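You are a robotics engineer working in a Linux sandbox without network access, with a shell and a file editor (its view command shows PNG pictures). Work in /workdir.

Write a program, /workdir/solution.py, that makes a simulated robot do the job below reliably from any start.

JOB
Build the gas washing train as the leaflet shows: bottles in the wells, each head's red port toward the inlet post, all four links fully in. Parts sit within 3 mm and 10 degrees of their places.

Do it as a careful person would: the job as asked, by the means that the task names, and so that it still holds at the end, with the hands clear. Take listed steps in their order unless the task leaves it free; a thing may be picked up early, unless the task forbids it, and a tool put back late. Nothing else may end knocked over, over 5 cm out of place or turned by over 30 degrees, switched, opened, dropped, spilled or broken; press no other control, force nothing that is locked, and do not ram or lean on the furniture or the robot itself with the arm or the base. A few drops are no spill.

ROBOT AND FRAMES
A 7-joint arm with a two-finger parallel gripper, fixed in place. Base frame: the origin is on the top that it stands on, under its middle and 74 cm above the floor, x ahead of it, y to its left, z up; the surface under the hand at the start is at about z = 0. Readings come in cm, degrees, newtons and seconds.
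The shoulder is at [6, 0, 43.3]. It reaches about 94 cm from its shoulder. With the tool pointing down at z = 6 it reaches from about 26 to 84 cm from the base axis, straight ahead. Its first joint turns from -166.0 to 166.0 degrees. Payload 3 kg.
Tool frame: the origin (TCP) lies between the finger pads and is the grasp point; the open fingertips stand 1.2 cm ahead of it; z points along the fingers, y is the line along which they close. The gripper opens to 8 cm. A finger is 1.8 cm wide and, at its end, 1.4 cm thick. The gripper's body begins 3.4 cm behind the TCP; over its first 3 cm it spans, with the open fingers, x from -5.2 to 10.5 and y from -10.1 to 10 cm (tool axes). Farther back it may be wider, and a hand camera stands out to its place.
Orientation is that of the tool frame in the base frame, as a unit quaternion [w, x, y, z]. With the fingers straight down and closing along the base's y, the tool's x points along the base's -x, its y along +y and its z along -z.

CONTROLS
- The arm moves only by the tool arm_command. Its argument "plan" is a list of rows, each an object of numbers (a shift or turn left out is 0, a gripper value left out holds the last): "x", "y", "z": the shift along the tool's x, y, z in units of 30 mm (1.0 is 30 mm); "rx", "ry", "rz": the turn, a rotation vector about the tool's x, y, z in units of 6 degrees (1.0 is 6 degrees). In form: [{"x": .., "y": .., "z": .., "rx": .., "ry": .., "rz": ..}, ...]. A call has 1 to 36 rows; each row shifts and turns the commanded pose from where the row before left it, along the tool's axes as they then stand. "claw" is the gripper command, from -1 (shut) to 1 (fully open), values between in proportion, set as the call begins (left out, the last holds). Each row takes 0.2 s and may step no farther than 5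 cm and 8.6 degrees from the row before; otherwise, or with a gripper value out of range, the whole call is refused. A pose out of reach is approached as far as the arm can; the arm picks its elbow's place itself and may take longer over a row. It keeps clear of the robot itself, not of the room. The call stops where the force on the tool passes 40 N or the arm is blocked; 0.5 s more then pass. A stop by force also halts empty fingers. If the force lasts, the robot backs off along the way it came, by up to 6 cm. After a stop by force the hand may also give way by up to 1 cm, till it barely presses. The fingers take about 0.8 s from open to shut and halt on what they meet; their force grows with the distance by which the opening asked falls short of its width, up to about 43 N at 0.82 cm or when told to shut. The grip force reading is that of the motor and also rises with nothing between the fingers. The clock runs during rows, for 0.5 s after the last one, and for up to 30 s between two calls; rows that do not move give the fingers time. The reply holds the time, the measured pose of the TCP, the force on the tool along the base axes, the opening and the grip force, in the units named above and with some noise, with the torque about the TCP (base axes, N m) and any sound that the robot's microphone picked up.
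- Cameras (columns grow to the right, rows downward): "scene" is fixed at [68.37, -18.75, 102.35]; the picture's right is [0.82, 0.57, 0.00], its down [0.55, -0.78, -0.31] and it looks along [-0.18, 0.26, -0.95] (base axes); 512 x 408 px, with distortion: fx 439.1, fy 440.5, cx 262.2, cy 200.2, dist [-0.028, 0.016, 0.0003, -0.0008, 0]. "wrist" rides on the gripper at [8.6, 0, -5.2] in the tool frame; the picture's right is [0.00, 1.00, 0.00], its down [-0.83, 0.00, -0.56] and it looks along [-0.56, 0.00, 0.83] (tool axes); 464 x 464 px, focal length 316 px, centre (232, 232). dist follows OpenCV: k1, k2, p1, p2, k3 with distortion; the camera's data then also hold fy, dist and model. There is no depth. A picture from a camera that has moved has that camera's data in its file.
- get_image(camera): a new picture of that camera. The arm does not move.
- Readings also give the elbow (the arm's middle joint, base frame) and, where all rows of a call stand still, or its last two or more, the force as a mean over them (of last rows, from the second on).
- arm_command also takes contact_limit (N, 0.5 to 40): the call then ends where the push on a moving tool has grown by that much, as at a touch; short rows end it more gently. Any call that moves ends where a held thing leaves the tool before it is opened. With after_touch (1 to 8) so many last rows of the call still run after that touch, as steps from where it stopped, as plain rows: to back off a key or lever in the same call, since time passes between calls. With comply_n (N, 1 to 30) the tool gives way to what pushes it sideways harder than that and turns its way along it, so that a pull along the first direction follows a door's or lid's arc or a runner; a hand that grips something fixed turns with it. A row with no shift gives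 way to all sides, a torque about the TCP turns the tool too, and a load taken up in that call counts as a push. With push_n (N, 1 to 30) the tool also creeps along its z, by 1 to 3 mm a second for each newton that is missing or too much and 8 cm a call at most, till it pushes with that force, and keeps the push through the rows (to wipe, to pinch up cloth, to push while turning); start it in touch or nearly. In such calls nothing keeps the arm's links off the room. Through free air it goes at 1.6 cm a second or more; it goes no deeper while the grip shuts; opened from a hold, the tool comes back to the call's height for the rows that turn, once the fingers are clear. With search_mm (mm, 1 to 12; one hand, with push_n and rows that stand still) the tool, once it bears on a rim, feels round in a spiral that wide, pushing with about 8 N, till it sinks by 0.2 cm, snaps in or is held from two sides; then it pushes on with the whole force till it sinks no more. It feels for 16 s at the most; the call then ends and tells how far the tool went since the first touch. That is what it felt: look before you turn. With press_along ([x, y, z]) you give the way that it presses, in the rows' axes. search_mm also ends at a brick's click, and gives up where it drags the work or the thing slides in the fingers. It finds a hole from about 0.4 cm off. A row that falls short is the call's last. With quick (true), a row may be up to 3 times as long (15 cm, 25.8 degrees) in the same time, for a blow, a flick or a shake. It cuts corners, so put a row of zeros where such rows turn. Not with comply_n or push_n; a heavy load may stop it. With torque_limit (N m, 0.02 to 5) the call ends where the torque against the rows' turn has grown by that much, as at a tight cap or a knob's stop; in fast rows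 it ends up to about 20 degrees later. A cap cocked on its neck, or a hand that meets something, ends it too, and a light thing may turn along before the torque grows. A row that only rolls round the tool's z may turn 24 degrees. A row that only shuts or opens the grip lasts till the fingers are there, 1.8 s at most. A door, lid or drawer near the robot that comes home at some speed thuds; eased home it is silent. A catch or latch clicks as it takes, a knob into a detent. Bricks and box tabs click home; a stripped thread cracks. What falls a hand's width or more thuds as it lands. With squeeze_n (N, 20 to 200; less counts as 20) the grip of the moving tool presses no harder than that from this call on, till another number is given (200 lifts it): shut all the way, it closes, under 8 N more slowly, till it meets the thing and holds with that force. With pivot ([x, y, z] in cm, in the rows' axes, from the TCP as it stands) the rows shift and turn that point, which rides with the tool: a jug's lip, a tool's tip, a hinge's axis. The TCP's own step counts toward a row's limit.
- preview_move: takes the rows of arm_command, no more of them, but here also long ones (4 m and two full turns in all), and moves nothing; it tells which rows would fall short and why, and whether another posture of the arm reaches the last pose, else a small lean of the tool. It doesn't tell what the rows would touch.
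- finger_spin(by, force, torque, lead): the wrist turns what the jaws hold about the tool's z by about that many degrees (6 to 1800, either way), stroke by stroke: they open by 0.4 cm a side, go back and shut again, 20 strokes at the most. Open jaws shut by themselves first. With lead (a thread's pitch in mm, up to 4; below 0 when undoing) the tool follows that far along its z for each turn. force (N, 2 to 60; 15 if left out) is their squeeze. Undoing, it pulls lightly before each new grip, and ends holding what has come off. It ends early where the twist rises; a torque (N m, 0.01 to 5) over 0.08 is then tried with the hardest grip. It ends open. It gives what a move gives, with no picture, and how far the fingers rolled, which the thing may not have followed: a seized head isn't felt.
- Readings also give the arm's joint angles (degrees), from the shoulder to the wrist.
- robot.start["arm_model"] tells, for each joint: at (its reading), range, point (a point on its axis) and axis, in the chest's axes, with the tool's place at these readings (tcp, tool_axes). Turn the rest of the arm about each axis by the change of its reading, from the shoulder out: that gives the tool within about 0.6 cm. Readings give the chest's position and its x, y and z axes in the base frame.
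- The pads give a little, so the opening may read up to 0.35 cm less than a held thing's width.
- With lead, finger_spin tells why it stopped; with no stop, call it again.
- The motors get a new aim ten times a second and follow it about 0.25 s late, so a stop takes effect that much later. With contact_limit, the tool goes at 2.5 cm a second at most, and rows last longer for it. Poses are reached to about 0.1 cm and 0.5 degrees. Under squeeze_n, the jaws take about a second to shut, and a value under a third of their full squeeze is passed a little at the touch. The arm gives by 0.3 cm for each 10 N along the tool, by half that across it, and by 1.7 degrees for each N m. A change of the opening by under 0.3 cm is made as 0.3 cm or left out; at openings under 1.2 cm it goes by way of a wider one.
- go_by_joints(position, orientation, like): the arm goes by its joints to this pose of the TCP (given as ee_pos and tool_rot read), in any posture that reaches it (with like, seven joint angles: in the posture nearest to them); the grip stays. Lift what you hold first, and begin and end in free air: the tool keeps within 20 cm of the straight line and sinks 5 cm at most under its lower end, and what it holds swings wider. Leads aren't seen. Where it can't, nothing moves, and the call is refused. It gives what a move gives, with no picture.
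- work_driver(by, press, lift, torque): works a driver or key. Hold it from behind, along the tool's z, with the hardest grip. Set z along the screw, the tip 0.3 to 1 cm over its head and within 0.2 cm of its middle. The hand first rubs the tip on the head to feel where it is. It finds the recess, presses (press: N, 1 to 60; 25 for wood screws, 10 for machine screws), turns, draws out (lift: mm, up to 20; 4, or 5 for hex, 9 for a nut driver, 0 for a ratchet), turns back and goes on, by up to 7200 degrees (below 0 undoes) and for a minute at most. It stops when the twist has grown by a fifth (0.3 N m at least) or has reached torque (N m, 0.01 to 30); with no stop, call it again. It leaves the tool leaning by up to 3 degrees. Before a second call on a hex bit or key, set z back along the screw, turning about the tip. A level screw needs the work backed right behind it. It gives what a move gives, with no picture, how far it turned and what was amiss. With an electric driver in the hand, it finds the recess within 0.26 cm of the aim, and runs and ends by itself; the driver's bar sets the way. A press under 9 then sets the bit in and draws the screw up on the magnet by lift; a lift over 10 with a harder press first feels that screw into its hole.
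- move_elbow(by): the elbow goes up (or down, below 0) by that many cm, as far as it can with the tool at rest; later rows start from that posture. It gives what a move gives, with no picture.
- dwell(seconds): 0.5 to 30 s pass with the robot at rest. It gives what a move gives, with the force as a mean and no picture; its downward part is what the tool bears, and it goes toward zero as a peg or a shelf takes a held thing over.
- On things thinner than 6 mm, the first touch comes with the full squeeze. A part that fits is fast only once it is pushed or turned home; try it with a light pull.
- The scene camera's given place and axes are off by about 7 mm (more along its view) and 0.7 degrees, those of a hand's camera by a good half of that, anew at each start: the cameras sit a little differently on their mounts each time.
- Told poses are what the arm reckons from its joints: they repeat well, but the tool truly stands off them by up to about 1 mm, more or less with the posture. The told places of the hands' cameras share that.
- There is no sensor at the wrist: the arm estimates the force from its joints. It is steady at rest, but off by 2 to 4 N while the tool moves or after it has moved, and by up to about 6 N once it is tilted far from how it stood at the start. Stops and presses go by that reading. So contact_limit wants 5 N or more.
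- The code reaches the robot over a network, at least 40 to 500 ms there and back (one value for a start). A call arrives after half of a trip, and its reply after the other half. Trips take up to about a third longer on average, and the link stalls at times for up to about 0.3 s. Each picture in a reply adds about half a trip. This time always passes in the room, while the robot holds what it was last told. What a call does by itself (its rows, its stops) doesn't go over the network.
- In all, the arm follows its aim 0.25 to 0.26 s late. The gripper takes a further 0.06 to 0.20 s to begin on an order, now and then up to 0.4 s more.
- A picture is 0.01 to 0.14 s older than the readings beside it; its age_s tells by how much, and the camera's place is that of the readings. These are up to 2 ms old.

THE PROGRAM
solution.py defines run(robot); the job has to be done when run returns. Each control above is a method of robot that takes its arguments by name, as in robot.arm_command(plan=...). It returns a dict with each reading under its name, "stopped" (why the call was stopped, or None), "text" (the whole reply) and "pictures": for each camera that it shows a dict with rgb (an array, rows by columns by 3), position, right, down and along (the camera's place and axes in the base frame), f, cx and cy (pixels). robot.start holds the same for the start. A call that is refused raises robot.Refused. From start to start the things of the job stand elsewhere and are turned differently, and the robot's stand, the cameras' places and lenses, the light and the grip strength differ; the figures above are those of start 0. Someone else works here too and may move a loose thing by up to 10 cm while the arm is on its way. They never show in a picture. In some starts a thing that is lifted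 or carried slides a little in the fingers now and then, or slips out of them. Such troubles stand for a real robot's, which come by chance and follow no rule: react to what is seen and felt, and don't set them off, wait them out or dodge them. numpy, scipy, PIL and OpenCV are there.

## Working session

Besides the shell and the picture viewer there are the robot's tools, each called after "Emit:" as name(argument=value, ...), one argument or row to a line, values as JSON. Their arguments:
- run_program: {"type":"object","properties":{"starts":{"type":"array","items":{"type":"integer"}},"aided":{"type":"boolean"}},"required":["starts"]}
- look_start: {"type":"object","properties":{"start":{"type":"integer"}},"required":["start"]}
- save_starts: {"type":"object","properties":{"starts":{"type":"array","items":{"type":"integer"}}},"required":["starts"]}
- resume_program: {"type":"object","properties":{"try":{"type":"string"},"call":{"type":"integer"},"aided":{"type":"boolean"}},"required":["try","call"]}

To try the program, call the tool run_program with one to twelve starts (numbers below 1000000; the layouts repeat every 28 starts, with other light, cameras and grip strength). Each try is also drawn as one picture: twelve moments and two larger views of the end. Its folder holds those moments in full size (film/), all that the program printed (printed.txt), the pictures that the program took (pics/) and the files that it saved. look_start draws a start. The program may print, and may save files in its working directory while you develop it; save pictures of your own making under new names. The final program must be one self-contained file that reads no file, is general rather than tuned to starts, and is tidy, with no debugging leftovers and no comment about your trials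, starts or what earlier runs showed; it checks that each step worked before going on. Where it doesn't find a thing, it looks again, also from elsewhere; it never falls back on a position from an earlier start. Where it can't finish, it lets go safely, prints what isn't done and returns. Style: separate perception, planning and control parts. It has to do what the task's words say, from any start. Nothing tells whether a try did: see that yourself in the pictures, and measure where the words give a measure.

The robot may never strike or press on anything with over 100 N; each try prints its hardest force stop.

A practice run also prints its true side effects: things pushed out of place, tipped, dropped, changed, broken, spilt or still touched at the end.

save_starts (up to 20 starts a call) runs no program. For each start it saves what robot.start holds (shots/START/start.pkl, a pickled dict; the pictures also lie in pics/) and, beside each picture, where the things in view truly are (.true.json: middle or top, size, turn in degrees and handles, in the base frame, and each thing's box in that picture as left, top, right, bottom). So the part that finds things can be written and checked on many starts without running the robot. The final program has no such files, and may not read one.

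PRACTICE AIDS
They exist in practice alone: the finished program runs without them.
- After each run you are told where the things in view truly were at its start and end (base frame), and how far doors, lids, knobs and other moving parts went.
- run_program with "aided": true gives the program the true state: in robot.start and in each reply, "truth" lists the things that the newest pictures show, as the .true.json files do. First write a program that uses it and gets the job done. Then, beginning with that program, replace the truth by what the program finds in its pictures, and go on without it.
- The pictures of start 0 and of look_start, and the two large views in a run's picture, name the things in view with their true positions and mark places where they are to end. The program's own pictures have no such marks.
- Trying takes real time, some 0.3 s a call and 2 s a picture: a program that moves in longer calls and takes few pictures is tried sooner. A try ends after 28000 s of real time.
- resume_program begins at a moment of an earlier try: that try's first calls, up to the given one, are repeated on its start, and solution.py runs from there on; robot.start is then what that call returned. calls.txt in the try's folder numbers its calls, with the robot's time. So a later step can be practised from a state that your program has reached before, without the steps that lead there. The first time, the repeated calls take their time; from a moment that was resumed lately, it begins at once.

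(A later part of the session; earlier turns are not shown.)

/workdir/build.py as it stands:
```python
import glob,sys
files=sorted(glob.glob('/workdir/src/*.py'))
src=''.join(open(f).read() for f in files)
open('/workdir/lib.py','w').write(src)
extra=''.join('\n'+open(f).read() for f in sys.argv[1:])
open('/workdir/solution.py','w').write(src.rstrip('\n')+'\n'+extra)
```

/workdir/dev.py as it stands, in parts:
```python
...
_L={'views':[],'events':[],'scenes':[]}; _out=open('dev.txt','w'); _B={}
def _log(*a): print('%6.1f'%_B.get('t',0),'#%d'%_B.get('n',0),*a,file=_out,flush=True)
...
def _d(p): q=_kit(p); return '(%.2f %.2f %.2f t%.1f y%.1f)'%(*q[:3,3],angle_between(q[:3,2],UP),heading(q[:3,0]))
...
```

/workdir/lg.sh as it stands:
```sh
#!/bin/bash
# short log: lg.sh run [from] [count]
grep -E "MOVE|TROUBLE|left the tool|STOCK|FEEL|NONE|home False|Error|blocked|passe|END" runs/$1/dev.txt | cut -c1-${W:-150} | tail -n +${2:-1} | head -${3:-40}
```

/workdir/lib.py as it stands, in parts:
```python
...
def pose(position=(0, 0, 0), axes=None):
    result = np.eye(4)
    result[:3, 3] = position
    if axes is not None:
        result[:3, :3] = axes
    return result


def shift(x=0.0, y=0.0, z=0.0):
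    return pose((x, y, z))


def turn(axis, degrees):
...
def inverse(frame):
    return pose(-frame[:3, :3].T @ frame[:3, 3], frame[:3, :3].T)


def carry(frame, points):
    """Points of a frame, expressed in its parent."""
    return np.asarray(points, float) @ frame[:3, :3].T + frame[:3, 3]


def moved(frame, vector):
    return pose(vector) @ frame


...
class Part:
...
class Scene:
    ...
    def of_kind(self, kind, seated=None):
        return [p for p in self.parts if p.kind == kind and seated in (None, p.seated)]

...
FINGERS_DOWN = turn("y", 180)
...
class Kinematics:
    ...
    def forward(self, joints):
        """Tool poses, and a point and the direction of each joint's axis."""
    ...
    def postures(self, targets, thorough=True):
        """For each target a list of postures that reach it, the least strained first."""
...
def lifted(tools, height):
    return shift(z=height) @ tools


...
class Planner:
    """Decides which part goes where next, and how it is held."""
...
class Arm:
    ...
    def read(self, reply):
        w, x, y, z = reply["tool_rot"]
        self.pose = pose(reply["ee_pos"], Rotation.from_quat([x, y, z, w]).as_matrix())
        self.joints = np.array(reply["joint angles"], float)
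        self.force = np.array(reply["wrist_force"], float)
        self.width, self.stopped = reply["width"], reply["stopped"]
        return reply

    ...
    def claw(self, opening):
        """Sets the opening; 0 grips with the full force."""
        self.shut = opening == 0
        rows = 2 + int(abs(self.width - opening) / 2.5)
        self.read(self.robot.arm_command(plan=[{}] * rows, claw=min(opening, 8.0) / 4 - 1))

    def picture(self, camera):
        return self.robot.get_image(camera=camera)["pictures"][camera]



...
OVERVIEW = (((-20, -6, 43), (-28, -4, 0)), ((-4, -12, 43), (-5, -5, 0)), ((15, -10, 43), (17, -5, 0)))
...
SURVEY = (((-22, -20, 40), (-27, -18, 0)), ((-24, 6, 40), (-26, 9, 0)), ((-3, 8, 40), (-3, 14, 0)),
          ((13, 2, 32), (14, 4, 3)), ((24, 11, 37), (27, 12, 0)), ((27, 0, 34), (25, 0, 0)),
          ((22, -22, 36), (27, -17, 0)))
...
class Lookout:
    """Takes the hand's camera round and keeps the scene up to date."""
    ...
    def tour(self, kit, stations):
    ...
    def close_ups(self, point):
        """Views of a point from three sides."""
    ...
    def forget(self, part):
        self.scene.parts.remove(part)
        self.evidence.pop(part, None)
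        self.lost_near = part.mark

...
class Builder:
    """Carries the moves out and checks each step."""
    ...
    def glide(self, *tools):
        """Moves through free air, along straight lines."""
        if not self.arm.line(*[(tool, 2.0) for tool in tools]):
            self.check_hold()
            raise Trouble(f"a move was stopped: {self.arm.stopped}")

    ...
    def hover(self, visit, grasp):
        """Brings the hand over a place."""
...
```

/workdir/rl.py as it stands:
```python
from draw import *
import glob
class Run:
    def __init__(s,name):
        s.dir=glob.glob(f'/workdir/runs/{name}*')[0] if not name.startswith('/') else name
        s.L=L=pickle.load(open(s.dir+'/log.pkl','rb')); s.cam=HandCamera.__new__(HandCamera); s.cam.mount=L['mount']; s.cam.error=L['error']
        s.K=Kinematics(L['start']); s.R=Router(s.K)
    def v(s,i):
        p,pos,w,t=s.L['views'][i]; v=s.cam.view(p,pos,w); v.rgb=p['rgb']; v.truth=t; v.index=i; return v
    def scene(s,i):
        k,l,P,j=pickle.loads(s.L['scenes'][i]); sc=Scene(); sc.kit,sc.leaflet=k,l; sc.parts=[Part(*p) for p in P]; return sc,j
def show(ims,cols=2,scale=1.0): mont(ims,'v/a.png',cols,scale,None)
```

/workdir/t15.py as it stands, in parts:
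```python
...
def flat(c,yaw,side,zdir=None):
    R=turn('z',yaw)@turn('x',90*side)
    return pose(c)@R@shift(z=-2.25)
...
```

```bash
cd /workdir; python3 - <<'E'
s=open('t15.py').read()
s=s.replace("""    L=max(""","""    if s==2: sc.parts.append(Part('link',flat([85.2,-4.7,1.64],-9,1)))
    L=max(""")
open('t15.py','w').write(s)
E
time python3 t15.py | tail -n +13; W=200 ./lg.sh 015_start2 1 12; grep -A14 STOCK runs/015_start2/dev.txt | head -30
```

```text
2 legs 100 static 0 best -0.30 vertical 0 best -0.33 mis 10 lean 26 slack 0.5 minmis None
2 legs 298 static 0 best -0.19 vertical 0 best -0.19 mis 9 lean 42 slack 0.1 minmis None
2 legs 1105 static 97 best 1.50 vertical 97 best 1.18 mis 6 lean 25 slack 0.2 minmis 5.0
2 top 3916 static 0 best -0.22 vertical 0 best -0.31 mis 0 lean 33 slack 5.3 minmis None
2 top 4125 static 0 best -0.03 vertical 0 best -0.30 mis 0 lean 9 slack 2.1 minmis None
2 top 3631 static 3 best 0.10 vertical 3 best 0.10 mis 26 lean 12 slack 0.2 minmis 26.0
2 leg 1354 static 0 best -0.02 vertical 0 best -0.02 mis 2 lean 16 slack 0.9 minmis None
2 leg 1926 static 155 best 1.04 vertical 155 best 0.64 mis 0 lean 20 slack 0.6 minmis 0.0
2 leg 11 static 0 best -0.04 vertical 0 best -0.04 mis 21 lean 51 slack 0.1 minmis None
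2 leg 73 static 2 best 0.32 vertical 2 best 0.32 mis 23 lean 47 slack 0.8 minmis 23.0
2 long 4738 static 0 best -0.30 vertical 0 best -0.31 mis 1 lean 3 slack 1.9 minmis None
2 long 2361 static 0 best -0.30 vertical 0 best -0.30 mis 6 lean 32 slack 3.5 minmis None
13 legs 1240 static 0 best -0.29 vertical 0 best -0.32 mis 2 lean 47 slack 3.3 minmis None
13 legs 1446 static 0 best -0.30 vertical 0 best -0.30 mis 1 lean 10 slack 0.2 minmis None
13 legs 1567 static 0 best -0.30 vertical 0 best -0.30 mis 3 lean 13 slack 0.8 minmis None
13 top 687 static 0 best -0.30 vertical 0 best -0.33 mis 6 lean 9 slack 1.0 minmis None
13 top 789 static 0 best -0.30 vertical 0 best -0.35 mis 2 lean 3 slack 0.2 minmis None
13 top 584 static 0 best -0.30 vertical 0 best -0.32 mis 2 lean 3 slack 0.3 minmis None
13 leg 550 static 0 best -0.30 vertical 0 best -0.34 mis 4 lean 25 slack 2.3 minmis None
13 leg 726 static 0 best -0.30 vertical 0 best -0.30 mis 2 lean 15 slack 2.1 minmis None
13 leg 965 static 1 best 0.07 vertical 0 best -0.31 mis 12 lean 24 slack 1.2 minmis None
13 leg 824 static 0 best -0.28 vertical 0 best -0.31 mis 13 lean 17 slack 0.7 minmis None
13 long 451 static 0 best -0.30 vertical 0 best -0.45 mis 1 lean 8 slack 0.5 minmis None
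13 long 414 static 0 best -0.30 vertical 0 best -0.38 mis 6 lean 24 slack 0.2 minmis None
17 legs 12 static 0 best -0.76 vertical 0 best -0.76 mis 2 lean 39 slack 0.1 minmis None
17 legs 49 static 1 best 0.27 vertical 1 best 0.27 mis 28 lean 46 slack 0.2 minmis 28.0
17 legs 87 static 0 best -0.42 vertical 0 best -0.42 mis 15 lean 31 slack 1.2 minmis None
17 top 2 static 1 best 0.35 vertical 1 best 0.35 mis 30 lean 28 slack 0.7 minmis 30.0
17 top 1 static 0 best -0.38 vertical 0 best -0.38 mis 29 lean 36 slack 1.4 minmis None
17 top 3 static 0 best -0.16 vertical 0 best -0.16 mis 28 lean 28 slack 0.3 minmis None
17 leg none
17 leg 42 static 9 best 0.94 vertical 9 best 0.67 mis 13 lean 44 slack 0.2 minmis 10.0
17 leg 36 static 0 best -0.58 vertical 0 best -0.58 mis 5 lean 39 slack 0.4 minmis None
17 leg 105 static 0 best -0.32 vertical 0 best -0.32 mis 9 lean 25 slack 0.2 minmis None
17 long none
17 long none
  53.2 #35 STOCK 16 views; missing []
  53.2 #35 MOVE 0 link (6.81 -7.33 1.00 t0.0 y-173.0) PARK (12.00 9.50 1.00 t0.0 y-150.0) w1.3 lean 0/0 cost 0.0 0.7 1.0 cpu 2
  84.2 #54 MOVE 1 link (-2.39 -8.22 1.00 t0.0 y34.9) PARK (6.00 -7.50 1.00 t0.0 y90.0) w1.3 lean 15/15 cost 1.0 1.0 1.1 cpu 2
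 113.0 #73 MOVE 2 bottle (-26.73 -8.48 1.00 t0.0 y13.2) SEAT (5.60 0.00 2.20 t0.0 y60.0) w3.2 lean 0/0 cost 0.0 2.0 0.5 cpu 6
 154.2 #94 MOVE 3 bottle (-26.36 9.18 1.00 t0.0 y-6.1) SEAT (-5.60 0.00 2.20 t0.0 y30.0) w3.2 lean 15/15 cost 1.0 0.7 0.1 cpu 4
 183.6 #114 MOVE 4 bottle (-19.41 -12.29 1.00 t0.0 y5.0) SEAT (0.00 0.00 2.20 t0.0 y180.0) w3.2 lean 0/0 cost 0.0 1.7 0.1 cpu 4
 217.9 #134 MOVE 5 bottle (-28.30 -16.90 1.00 t0.0 y-9.5) SEAT (11.20 0.00 2.20 t0.0 y45.0) w3.2 lean 0/0 cost 0.0 2.2 0.5 cpu 6
 260.2 #155 MOVE 6 head (23.50 0.08 11.40 t0.0 y12.5) SEAT (11.20 0.00 12.80 t0.0 y-0.0) w3.4 lean 0/0 cost 0.0 1.9 0.7 cpu 3
 288.6 #175 MOVE 7 head (23.47 -6.12 11.40 t0.0 y-41.9) SEAT (5.60 0.00 12.80 t0.0 y-0.0) w3.4 lean 0/0 cost 0.0 1.9 0.7 cpu 2
 318.2 #196 MOVE 8 head (23.46 6.30 11.40 t0.0 y-24.3) SEAT (0.00 0.00 12.80 t0.0 y-0.0) w3.4 lean 0/0 cost 0.0 2.0 0.8 cpu 3
 349.2 #217 MOVE 9 head (23.50 -12.31 11.40 t0.0 y22.3) SEAT (-5.60 0.00 12.80 t0.0 y-0.0) w3.4 lean 0/0 cost 0.0 2.0 0.9 cpu 3
 380.2 #238 MOVE 10 link (-4.29 -15.21 1.00 t0.0 y0.7) SEAT (8.40 0.00 11.60 t0.0 y-0.0) w1.3 lean 0/0 cost 0.0 0.1 0.1 cpu 0
  53.2 #35 STOCK 16 views; missing []
  53.2 #35     head (23.50 -12.31 11.40 t0.0 y22.3) level
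  53.2 #35     head (23.47 -6.12 11.40 t0.0 y-41.9) level
  53.2 #35     head (23.50 0.08 11.40 t0.0 y12.5) level
  53.2 #35     head (23.46 6.30 11.40 t0.0 y-24.3) level
  53.2 #35     link (6.81 -7.33 1.00 t0.0 y-173.0) level
  53.2 #35     link (-4.29 -15.21 1.00 t0.0 y0.7) level
  53.2 #35     link (-2.39 -8.22 1.00 t0.0 y34.9) level
  53.2 #35     bottle (-19.41 -12.29 1.00 t0.0 y5.0) level
  53.2 #35     bottle (-26.36 9.18 1.00 t0.0 y-6.1) level
  53.2 #35     bottle (-26.73 -8.48 1.00 t0.0 y13.2) level
  53.2 #35     bottle (-28.30 -16.90 1.00 t0.0 y-9.5) level
  53.2 #35     link (30.95 -11.19 1.64 t90.0 y170.8) level
  53.2 #35 MOVE 0 link (6.81 -7.33 1.00 t0.0 y-173.0) PARK (12.00 9.50 1.00 t0.0 y-150.0) w1.3 lean 0/0 cost 0.0 0.7 1.0 cpu 2
  60.9 #39   confirm v16 link [0.79 0.  ] d [-0.06  0.02  0.  ] (6.75 -7.31 1.00 t0.0 y-171.5) ERR[ 0.02  0.04 -0.05] tt0
--
 469.0 #306 STOCK 85 views; missing []
 469.0 #306     link (-18.01 6.90 1.00 t0.0 y-179.8) level
 469.0 #306     link (30.95 -11.19 1.64 t90.0 y170.8) level
 469.0 #306 MOVE 13 link (-18.01 6.90 1.00 t0.0 y-179.8) SEAT (-2.80 -0.00 11.60 t0.0 y-0.0) w1.3 lean 0/0 cost 0.0 0.7 0.2 cpu 0
 472.9 #309   confirm v85 link [0.79 0.  ] d [ 0.07 -0.07  0.  ] (-17.94 6.82 1.00 t0.0 y179.2) ERR[ 0.02 -0.05 -0.05] tt0
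 476.9 #311   confirm v86 link [0.79 0.75] d [-0.01  0.01  0.  ] (-17.95 6.83 1.00 t0.0 y178.9) ERR[ 0.01 -0.04 -0.05] tt0
 485.5 #317   held v87 [0.33 0.42] d [0.01 0.07 0.  ] rot [ 0.  0. -0.] ERR[ 0.09 -0.04  0.  ] tt0 w 1.26
 485.5 #317    ring None
 485.5 #317    ring [ 0.04 -0.02  0.  ]
 485.5 #317   seat at (-2.79 -0.07 11.60 t0.0 y-1.3)
 488.3 #320   held v88 [0.38 0.42] d [0.   0.01 0.01] rot [-0. -0. -0.] ERR[ 0.07 -0.04  0.  ] tt0 w 1.26
 491.1 #322   stop: stopped in row 6: the force on the tool changed by as much as was asked; the commanded pos F [-1.3, -2.1, 2.0] w 1.26
 491.1 #322   home True off [ 0.04  0.   -0.03] F [-1.3 -2.1  2. ]
 493.9 #325   confirm v89 link [0.79 0.14] d [ 0.02 -0.02  0.  ] (-2.77 -0.09 11.60 t0.0 y-1.2) ERR[-0.   -0.05 -0.05] tt0
real	0m12.502s
user	0m12.218s
sys	0m0.484s
```

```bash
cd /workdir; sed -i "s#glob.glob(f'/workdir/runs/{name}\*')\[0\]#sorted(glob.glob(f'/workdir/runs/{name}*'),key=len)[0]#" rl.py; python3 - <<'E'
from rl import *
sc,_=Run('015_start2').scene(0); pickle.dump(sc,open('scenes/2.pkl','wb'))
E
for d in runs/01[1-5]*; do grep -H -B6 "left the tool" $d/dev.txt | grep -E "MOVE|left the tool" | cut -c1-170; done; grep -h -A1 "left the tool" runs/015*/dev.txt | head -3; cat runs/015_start21/calls.txt | head -5
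```

```text
runs/012_start4/dev.txt-  40.1 #28 MOVE 0 link (-0.09 -7.31 1.00 t0.0 y26.0) PARK (-6.00 -7.50 1.00 t0.0 y90.0) w1.3 lean 0/0 cost 0.0 0.8 1.0 cpu 1
runs/012_start4/dev.txt:  67.0 #39   stop: the held thing left the tool; the commanded pose is now the measured one F [0.3, -0.9, 0.1] w 0.0
runs/012_start4/dev.txt:  67.0 #39 TROUBLE a move was stopped: the held thing left the tool; the commanded pose is now the measured one
runs/012_start4/dev.txt-  75.4 #46 MOVE 1 link (8.31 10.50 1.00 t0.0 y22.2) PARK (12.00 9.50 1.00 t0.0 y-150.0) w1.3 lean 0/0 cost 0.0 0.2 0.2 cpu 1
runs/012_start4/dev.txt:  91.7 #58   stop: stopped in row 3: the held thing left the tool; the commanded pose is now the measured one F [0.4, -0.6, 1.0] w 0.0
runs/015_start15/dev.txt-  79.5 #41 MOVE 0 link (2.29 -7.00 1.00 t0.0 y48.5) PARK (-21.50 7.00 1.00 t0.0 y90.0) w1.3 lean 0/0 cost 0.0 0.7 0.6 cpu 1
runs/015_start15/dev.txt: 105.1 #55   stop: stopped in row 7: the held thing left the tool; the commanded pose is now the measured one F [0.7, 0.2, -0.7] w 0.0
runs/015_start15/dev.txt- 163.1 #90 MOVE 2 bottle (12.82 -7.28 1.00 t0.0 y-56.1) SEAT (5.60 0.00 2.20 t0.0 y60.0) w3.2 lean 0/0 cost 0.0 0.2 0.1 cpu 1
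runs/015_start15/dev.txt: 180.6 #100   stop: stopped in row 6: the held thing left the tool; the commanded pose is now the measured one F [-0.9, -0.8, -2.6] w 0.0
runs/015_start18/dev.txt-  55.7 #35 MOVE 0 link (1.89 -7.40 1.00 t0.0 y167.6) PARK (-21.50 2.00 1.00 t0.0 y0.0) w1.3 lean 0/0 cost 0.0 0.9 1.2 cpu 1
runs/015_start18/dev.txt:  74.6 #44   stop: stopped in row 6: the held thing left the tool; the commanded pose is now the measured one F [-0.2, -1.7, 0.7] w 0.0
runs/015_start21/dev.txt- 131.2 #85 MOVE 3 bottle (0.10 7.36 1.00 t0.0 y13.0) SEAT (11.20 0.00 2.20 t0.0 y180.0) w3.2 lean 0/0 cost 0.0 0.1 0.1 cpu 1
runs/015_start21/dev.txt: 144.2 #94   stop: stopped in row 5: the held thing left the tool; the commanded pose is now the measured one F [0.2, -0.7, 0.7] w 0.0
 105.1 #55   stop: stopped in row 7: the held thing left the tool; the commanded pose is now the measured one F [0.7, 0.2, -0.7] w 0.0
 105.1 #55   forget link (-21.50 7.00 8.11 t0.2 y90.0)
--
1 0.1 s get_image
2 4.4 s go_by_joints
3 4.5 s get_image
4 5.8 s go_by_joints
5 5.9 s get_imagegrep: runs/013_start4/dev.txt: No such file or directory
grep: runs/014_start4/dev.txt: No such file or directory
```

```bash
cd /workdir; cat > exp8.py <<'E'

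_rng=np.random.default_rng()
def _seat(self,move,_old=Builder.seat):
    if move.part.kind!='head': return _old(self,move)
    arm=self.arm; a=arm.aim; b=arm.kinematics.forward(move.place.joints)[0][0]; u=_rng.choice([0,_rng.uniform(.1,.9),_rng.uniform(.1,.9),_rng.uniform(.1,.9),1])
    if u==1: self.hover(move.place,self.grasp)
    elif u>0: self.glide(moved(a,(b[:3,3]-a[:3,3])*u+[0,0,max(0,b[2,3]-a[2,3])*(1-u)]))
    _log('DROP',u,_d(arm.pose@inverse(self.grasp.hold)))
    arm.claw(4.2); part,self.held=self.held,None; part.pose=arm.pose@inverse(self.grasp.hold); self.lookout.forget(part)
    arm.robot.dwell(seconds=2); self.glide(lifted(arm.aim,8)); n0=len(_L['views'])
    kit=self.scene.kit; st=sorted(OVERVIEW+SURVEY,key=lambda s:np.linalg.norm((carry(kit,s[1])-part.mark)[:2]))
    self.lookout.tour(kit,st[:4]); arm.picture('scene'); T=[t for t in _B['truth'] if t['name']=='bottle head']
    for v in _L['views'][n0:]: T+=[t for t in v[3] if t['name']=='bottle head']
    known=_B.setdefault('known',[]); known+=[carry(p.pose,[0,0,-4.5]) for p in self.scene.of_kind('head')]
    T=[t for t in T if all(np.linalg.norm(k-t['centre'])>.5 for k in known)]
    if T:
        t=T[0]; known.append(np.array(t['centre'])); self.lookout.close_ups(np.array(t['centre'])); _log('LANDED',carry(inverse(kit),t['centre']),t['tilt'],t['yaw'],t['foot_top_z'],'views',n0,len(_L['views']))
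    else: _log('LANDED ?',n0,len(_L['views']))
    if not self.scene.of_kind('head'): raise SystemError('done')
Builder.seat=_seat
Planner.would_be_shut_in=lambda s,l:False
Lookout.check_surroundings=lambda *a,**k:None
def _build(self,_old=Builder.build):
    arm=self.arm; K=arm.kinematics
    for lean,z in ((0,2),(25,1.3),(40,1.3)):
      for slack in (1.0,.5,.25,.1):
        for r in np.arange(95,75,-.02):
            T=shift(r,0,z)@turn('y',-lean)@turn('z',180)@FINGERS_DOWN
            zz=T[:3,2]; p=T[:3,3]-21*zz-K.shoulder; al=p@zz
            if 71.9-np.hypot(al,np.linalg.norm(p-al*zz)-8.8)>slack: break
        T=T if (arm.pose[:3,0]@T[:3,0])>0 else T@turn('z',180)
        loc=inverse(arm.pose)@T; rv=Rotation.from_matrix(loc[:3,:3]).as_rotvec(degrees=True)
        rep=arm.robot.preview_move(plan=[dict(zip(('x','y','z','rx','ry','rz'),np.r_[loc[:3,3]/3,rv/6].tolist()))])
        _log('REACH',lean,slack,round(r,2),len(K.postures(T[None])[0]),rep['text'][:260])
    return _old(self)
Builder.build=_build
E
python3 build.py dev.py exp8.py
```

```text
(no output)
```

Emit:
run_program(
  starts=[3,12,25,27],
  aided=true,
)

```text
start 3: the program ran to its end; ended at 311 s after 232 calls; force stops 0; side effects: none; picture: runs/017_start3/film.png
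truly, at the start (base frame, cm): gas washing bottle middle [40.6, -8.9, 5.3], turned -144.0 degrees; bottle head middle [59.7, -57.7, 6.9], turned -20.0 degrees; tube link middle [33.5, -27.3, 3.3], turned -135.0 degrees; gas washing bottle middle [32.8, -17.3, 5.3], turned -140.0 degrees; bottle head middle [64.1, -53.3, 6.9], turned -85.0 degrees; tube link middle [40.4, -38.7, 3.3], turned -45.0 degrees; gas washing bottle middle [21.4, -23.4, 5.3], turned 23.0 degrees; bottle head middle [68.4, -48.9, 6.9], turned -30.0 degrees; tube link middle [52.7, -44.5, 3.3], turned 6.0 degrees; gas washing bottle middle [26.9, -19.5, 5.3], turned -45.0 degrees; bottle head middle [72.8, -44.5, 6.9], turned -65.0 degrees; tube link middle [59.5, -27.3, 3.3], turned 58.0 degrees; bottle block middle [51.4, -32.0, 6.9], turned -45.0 degrees; gas train kit board middle [49.6, -34.5, 4.7], turned -45.0 degrees; gas train leaflet middle [75.2, -14.7, 13.3], turned -62.0 degrees
truly, at the end (base frame, cm): gas washing bottle middle [55.7, -36.3, 6.5], turned 161.0 degrees; bottle head middle [59.7, -57.7, 6.9], turned -26.0 degrees; tube link middle [33.5, -27.3, 3.3], turned -135.0 degrees; gas washing bottle middle [47.8, -28.4, 6.5], turned -157.0 degrees; bottle head middle [64.1, -53.3, 6.9], turned -89.0 degrees; tube link middle [40.4, -38.7, 3.3], turned -45.0 degrees; gas washing bottle middle [59.6, -40.3, 6.5], turned -45.0 degrees; bottle head middle [67.7, -40.8, 2.7], turned -84.0 degrees; tube link middle [52.7, -44.5, 3.3], turned 6.0 degrees; gas washing bottle middle [51.7, -32.4, 6.5], turned -11.0 degrees; bottle head middle [56.7, -56.5, 1.8], turned 104.0 degrees; tube link middle [59.5, -27.3, 3.3], turned 58.0 degrees; bottle block middle [51.4, -32.0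, 6.9], turned -45.0 degrees; gas train kit board middle [49.6, -34.5, 4.7], turned -45.0 degrees; gas train leaflet middle [75.2, -14.7, 13.3], turned -62.0 degrees
robot)
         ~~~~^^^^^^^
  File "solution.py", line 2059, in run
    if builder.build():
       ~~~~~~~~~~~~~^^
  File "solution.py", line 2184, in _build
    return _old(self)
  File "solution.py", line 2078, in g
    r=f(*a,**k)
  File "solution.py", line 2048, in build
    while not self.step():
              ~~~~~~~~~^^
  File "solution.py", line 2035, in step
    self.seat(move)
    ~~~~~~~~~^^^^^^
  File "solution.py", line 2168, in _seat
    if not self.scene.of_kind('head'): raise SystemError('done')
                                       ^^^^^^^^^^^^^^^^^^^^^^^^^
SystemError: done

start 12: the program ran to its end; ended at 333 s after 235 calls; force stops 0; side effects: none; picture: runs/017_start12/film.png
truly, at the start (base frame, cm): gas washing bottle middle [41.2, 19.4, 5.3], turned 149.0 degrees; bottle head middle [83.0, 1.4, 6.9], turned 25.0 degrees; tube link middle [41.7, -2.4, 3.3], turned 28.0 degrees; gas washing bottle middle [41.8, 7.6, 5.3], turned 172.0 degrees; bottle head middle [83.0, 7.6, 6.9], turned -40.0 degrees; tube link middle [56.0, 1.2, 3.3], turned 0.0 degrees; gas washing bottle middle [53.4, 21.4, 5.3], turned 170.0 degrees; bottle head middle [83.0, 13.8, 6.9], turned 15.0 degrees; tube link middle [50.4, 6.4, 3.3], turned 74.0 degrees; gas washing bottle middle [32.8, 5.2, 5.3], turned 0.0 degrees; bottle head middle [83.0, 20.0, 6.9], turned -20.0 degrees; tube link middle [68.5, -2.3, 3.3], turned -155.0 degrees; bottle block middle [59.0, 13.7, 6.9], turned 0.0 degrees; gas train kit board middle [59.5, 10.7, 4.7], turned 0.0 degrees
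truly, at the end (base frame, cm): gas washing bottle middle [53.9, 13.7, 6.5], turned -153.0 degrees; bottle head middle [83.2, 2.5, 9.4], turned 12.0 degrees; tube link middle [41.7, -2.4, 3.3], turned 28.0 degrees; gas washing bottle middle [59.5, 13.6, 6.5], turned -160.0 degrees; bottle head middle [78.2, 9.2, 5.3], turned -36.0 degrees; tube link middle [56.0, 1.2, 3.3], turned 0.0 degrees; bottle head middle [89.2, 7.5, 5.5], turned 62.0 degrees; tube link middle [50.4, 6.4, 3.3], turned 74.0 degrees; gas washing bottle middle [70.7, 13.7, 6.5], turned -56.0 degrees; bottle head middle [69.7, 11.7, 10.3], turned -5.0 degrees; tube link middle [68.5, -2.3, 3.3], turned -155.0 degrees; gas train kit board middle [59.5, 10.7, 4.7], turned 0.0 degrees; bottle block middle [59.0, 13.7, 6.9], turned 0.0 degrees
robot)
         ~~~~^^^^^^^
  File "solution.py", line 2059, in run
    if builder.build():
       ~~~~~~~~~~~~~^^
  File "solution.py", line 2184, in _build
    return _old(self)
  File "solution.py", line 2078, in g
    r=f(*a,**k)
  File "solution.py", line 2048, in build
    while not self.step():
              ~~~~~~~~~^^
  File "solution.py", line 2035, in step
    self.seat(move)
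    ~~~~~~~~~^^^^^^
  File "solution.py", line 2168, in _seat
    if not self.scene.of_kind('head'): raise SystemError('done')
                                       ^^^^^^^^^^^^^^^^^^^^^^^^^
SystemError: done

start 25: the program ran to its end; ended at 350 s after 247 calls; force stops 0; side effects: none; picture: runs/017_start25/film.png
truly, at the start (base frame, cm): gas washing bottle middle [17.1, 36.2, 5.3], turned -101.0 degrees; bottle head middle [64.8, 52.6, 6.9], turned 70.0 degrees; tube link middle [23.9, 40.3, 3.3], turned -169.0 degrees; gas washing bottle middle [35.8, 19.5, 5.3], turned -86.0 degrees; bottle head middle [60.4, 57.0, 6.9], turned 5.0 degrees; tube link middle [49.3, 46.6, 3.3], turned 37.0 degrees; gas washing bottle middle [33.0, 28.3, 5.3], turned 160.0 degrees; bottle head middle [56.0, 61.4, 6.9], turned 60.0 degrees; tube link middle [45.3, 40.2, 3.3], turned 2.0 degrees; gas washing bottle middle [26.6, 19.8, 5.3], turned 45.0 degrees; bottle head middle [51.6, 65.8, 6.9], turned 25.0 degrees; tube link middle [48.0, 60.6, 3.3], turned -47.0 degrees; gas train leaflet middle [13.6, 59.7, 13.3], turned 44.0 degrees; bottle block middle [39.1, 44.3, 6.9], turned 45.0 degrees; gas train kit board middle [41.6, 42.6, 4.7], turned 45.0 degrees
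truly, at the end (base frame, cm): gas washing bottle middle [47.3, 52.6, 6.5], turned -157.0 degrees; bottle head middle [59.4, 48.1, 2.6], turned -49.0 degrees; tube link middle [23.9, 40.3, 3.3], turned -169.0 degrees; gas washing bottle middle [35.5, 40.7, 6.5], turned -109.0 degrees; bottle head middle [62.6, 52.7, 5.8], turned 169.0 degrees; tube link middle [49.3, 46.6, 3.3], turned 37.0 degrees; gas washing bottle middle [39.5, 44.6, 6.5], turned 138.0 degrees; bottle head middle [47.3, 52.5, 8.3], turned 52.0 degrees; tube link middle [45.3, 40.2, 3.3], turned 2.0 degrees; gas washing bottle middle [43.4, 48.6, 6.5], turned 98.0 degrees; bottle head middle [56.1, 60.1, 5.5], turned -160.0 degrees; tube link middle [48.0, 60.6, 3.3], turned -47.0 degrees; gas train kit board middle [41.6, 42.6, 4.7], turned 45.0 degrees; bottle block middle [39.1, 44.3, 6.9], turned 45.0 degrees
robot)
         ~~~~^^^^^^^
  File "solution.py", line 2059, in run
    if builder.build():
       ~~~~~~~~~~~~~^^
  File "solution.py", line 2184, in _build
    return _old(self)
  File "solution.py", line 2078, in g
    r=f(*a,**k)
  File "solution.py", line 2048, in build
    while not self.step():
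              ~~~~~~~~~^^
  File "solution.py", line 2035, in step
    self.seat(move)
    ~~~~~~~~~^^^^^^
  File "solution.py", line 2168, in _seat
    if not self.scene.of_kind('head'): raise SystemError('done')
                                       ^^^^^^^^^^^^^^^^^^^^^^^^^
SystemError: done

start 27: the program ran to its end; ended at 336 s after 241 calls; force stops 0; side effects: none; picture: runs/017_start27/film.png
truly, at the start (base frame, cm): gas washing bottle middle [60.5, -39.7, 5.3], turned -22.0 degrees; bottle head middle [52.6, -64.8, 6.9], turned -20.0 degrees; tube link middle [28.3, -34.7, 3.3], turned -83.0 degrees; gas washing bottle middle [11.9, -29.3, 5.3], turned -41.0 degrees; bottle head middle [57.0, -60.4, 6.9], turned -85.0 degrees; tube link middle [38.1, -45.5, 3.3], turned -74.0 degrees; gas washing bottle middle [18.8, -37.2, 5.3], turned 68.0 degrees; bottle head middle [61.4, -56.0, 6.9], turned -30.0 degrees; tube link middle [45.0, -50.3, 3.3], turned -95.0 degrees; gas washing bottle middle [19.8, -26.6, 5.3], turned -45.0 degrees; bottle head middle [65.8, -51.6, 6.9], turned -65.0 degrees; tube link middle [44.8, -29.1, 3.3], turned -68.0 degrees; bottle block middle [44.3, -39.1, 6.9], turned -45.0 degrees; gas train kit board middle [42.6, -41.6, 4.7], turned -45.0 degrees
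truly, at the end (base frame, cm): gas washing bottle middle [52.6, -47.4, 6.5], turned -24.0 degrees; bottle head middle [59.5, -55.8, 5.6], turned 139.0 degrees; tube link middle [28.3, -34.7, 3.3], turned -83.0 degrees; gas washing bottle middle [48.7, -43.5, 6.5], turned -13.0 degrees; bottle head middle [56.4, -60.5, 7.6], turned -86.0 degrees; tube link middle [38.1, -45.5, 3.3], turned -74.0 degrees; gas washing bottle middle [40.7, -35.5, 6.5], turned -3.0 degrees; bottle head middle [64.3, -49.2, 2.6], turned 163.0 degrees; tube link middle [45.0, -50.3, 3.3], turned -95.0 degrees; gas washing bottle middle [44.7, -39.4, 6.5], turned -48.0 degrees; bottle head middle [61.4, -52.2, 5.7], turned 154.0 degrees; tube link middle [44.8, -29.1, 3.3], turned -68.0 degrees; gas train kit board middle [42.6, -41.6, 4.7], turned -45.0 degrees; bottle block middle [44.3, -39.1, 6.9], turned -45.0 degrees; gas train leaflet middle [61.4, -17.3, 13.3], turned -37.0 degrees
robot)
         ~~~~^^^^^^^
  File "solution.py", line 2059, in run
    if builder.build():
       ~~~~~~~~~~~~~^^
  File "solution.py", line 2184, in _build
    return _old(self)
  File "solution.py", line 2078, in g
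    r=f(*a,**k)
  File "solution.py", line 2048, in build
    while not self.step():
              ~~~~~~~~~^^
  File "solution.py", line 2035, in step
    self.seat(move)
    ~~~~~~~~~^^^^^^
  File "solution.py", line 2168, in _seat
    if not self.scene.of_kind('head'): raise SystemError('done')
                                       ^^^^^^^^^^^^^^^^^^^^^^^^^
SystemError: done
```

```bash
cd /workdir; grep -h REACH runs/017_start12/dev.txt | cut -c1-260 | head -12; grep -E "DROP|LANDED|TROUBLE|left" runs/017*/dev.txt | cut -c9-150; python3 - <<'E'
from rl import *
import re
ims=[]
for s in (3,12,25,27):
    r=Run(f'017_start{s}')
    for l in open(r.dir+'/dev.txt'):
        if 'LANDED' in l and '?' not in l:
            n=int(l.split()[-1]); ims.append(r.v(n-3).rgb[...,::-1][70:400,70:400].copy())
show(ims,5,0.8)
E
```

```text
   0.0 #0 REACH 0 1.0 82.72 1 every row is in reach
   0.0 #0 REACH 0 0.5 83.24 1 every row is in reach
   0.0 #0 REACH 0 0.25 83.5 1 every row is in reach
   0.0 #0 REACH 0 0.1 83.66 1 every row is in reach
   0.0 #0 REACH 25 1.0 88.52 1 every row is in reach
   0.0 #0 REACH 25 0.5 89.06 1 every row is in reach
   0.0 #0 REACH 25 0.25 89.32 1 every row is in reach
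   0.0 #0 REACH 25 0.1 89.48 0 every row is in reach
   0.0 #0 REACH 40 1.0 89.7 1 every row is in reach
   0.0 #0 REACH 40 0.5 90.26 0 every row is in reach
   0.0 #0 REACH 40 0.25 90.54 0 every row is in reach
   0.0 #0 REACH 40 0.1 90.7 0 every row is in reach
_start12/dev.txt: 186.2 #121 DROP 0.0 (23.48 0.14 21.35 t0.4 y10.7)
_start12/dev.txt: 210.8 #138 LANDED [29.7  -6.27  5.51] 180 62.0 [1.0, 10.0] views 35 42
_start12/dev.txt: 228.5 #148 DROP 0.32601467577585136 (19.47 -4.10 22.75 t0.5 y-41.7)
_start12/dev.txt: 251.2 #165 LANDED [18.7  -4.56  5.31] 13 -36.0 [0.4, 10.2] views 44 51
_start12/dev.txt: 269.5 #176 DROP 1.0 (11.22 0.03 22.83 t0.2 y0.1)
_start12/dev.txt: 292.5 #193 LANDED [10.2  -2.05 10.31] 55 -5.0 [5.8, 14.9] views 53 60
_start12/dev.txt: 308.8 #202 DROP 0.0 (23.48 -12.34 21.30 t0.0 y23.3)
_start12/dev.txt: 332.9 #219 LANDED [ 23.69 -11.27   9.41] 50 12.0 [4.7, 14.1] views 62 69
_start25/dev.txt: 206.2 #132 DROP 1.0 (11.20 0.04 22.84 t0.2 y0.1)
_start25/dev.txt: 228.8 #149 LANDED [11.13 -0.08  8.25] 0 52.0 [3.8, 12.8] views 38 45
_start25/dev.txt: 244.9 #159 DROP 0.5705728736180353 (16.48 -2.59 22.76 t0.3 y-43.2)
_start25/dev.txt: 267.8 #176 LANDED [ 22.02 -10.69   5.65] 151 171.0 [0.7, 10.8] views 47 54
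_start25/dev.txt: 284.8 #186 DROP 0.612992219447555 (15.91 2.42 22.81 t0.2 y-23.9)
_start25/dev.txt: 309.1 #203 LANDED [22.66 -0.87  5.45] 138 -160.0 [0.8, 10.2] views 56 63
_start25/dev.txt: 325.9 #213 DROP 0.8937059444174892 (12.52 -1.31 22.77 t0.1 y21.3)
_start25/dev.txt: 349.6 #231 LANDED [ 16.5  -11.68   2.55] 89 -49.0 [0.2, 5.1] views 65 72
_start27/dev.txt: 195.9 #128 DROP 0.3208469529576628 (19.53 0.09 22.86 t0.0 y13.5)
_start27/dev.txt: 220.9 #145 LANDED [20.74  7.09  2.65] 89 163.0 [0.2, 5.1] views 38 45
_start27/dev.txt: 235.4 #154 DROP 0.0 (23.43 -6.04 21.34 t0.1 y-41.9)
_start27/dev.txt: 257.8 #171 LANDED [23.16 -6.48  7.65] 18 -86.0 [2.7, 12.4] views 47 54
_start27/dev.txt: 273.2 #181 DROP 0.7936494767085629 (13.75 1.33 22.84 t0.2 y-23.2)
_start27/dev.txt: 296.7 #198 LANDED [20.82  2.92  5.75] 171 154.0 [0.9, 10.5] views 56 63
_start27/dev.txt: 312.4 #208 DROP 0.734765306741071 (14.50 -3.29 22.79 t0.0 y24.0)
_start27/dev.txt: 335.5 #225 LANDED [22.02 -0.97  5.65] 145 139.0 [0.8, 10.5] views 65 72
_start3/dev.txt: 187.6 #127 DROP 0.43758411638866634 (18.10 -0.04 22.86 t0.4 y10.6)
_start3/dev.txt: 210.9 #146 LANDED [17.19  5.31  2.54] 90 -84.0 [0.7, 4.6] views 35 42
_start3/dev.txt: 225.7 #155 DROP 0.0 (23.43 -6.08 21.35 t0.1 y-44.4)
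_start3/dev.txt: 238.5 #166 LANDED ? 44 48
_start3/dev.txt: 254.9 #176 DROP 0.36051230522352196 (18.97 4.08 22.69 t0.1 y-19.1)
_start3/dev.txt: 283.7 #195 LANDED [ 20.53 -13.57   1.64] 72 104.0 [-1.7, 5.4] views 50 57
_start3/dev.txt: 297.3 #204 DROP 0.0 (23.45 -12.41 21.40 t0.2 y20.8)
_start3/dev.txt: 311.0 #215 LANDED ? 59 63
```

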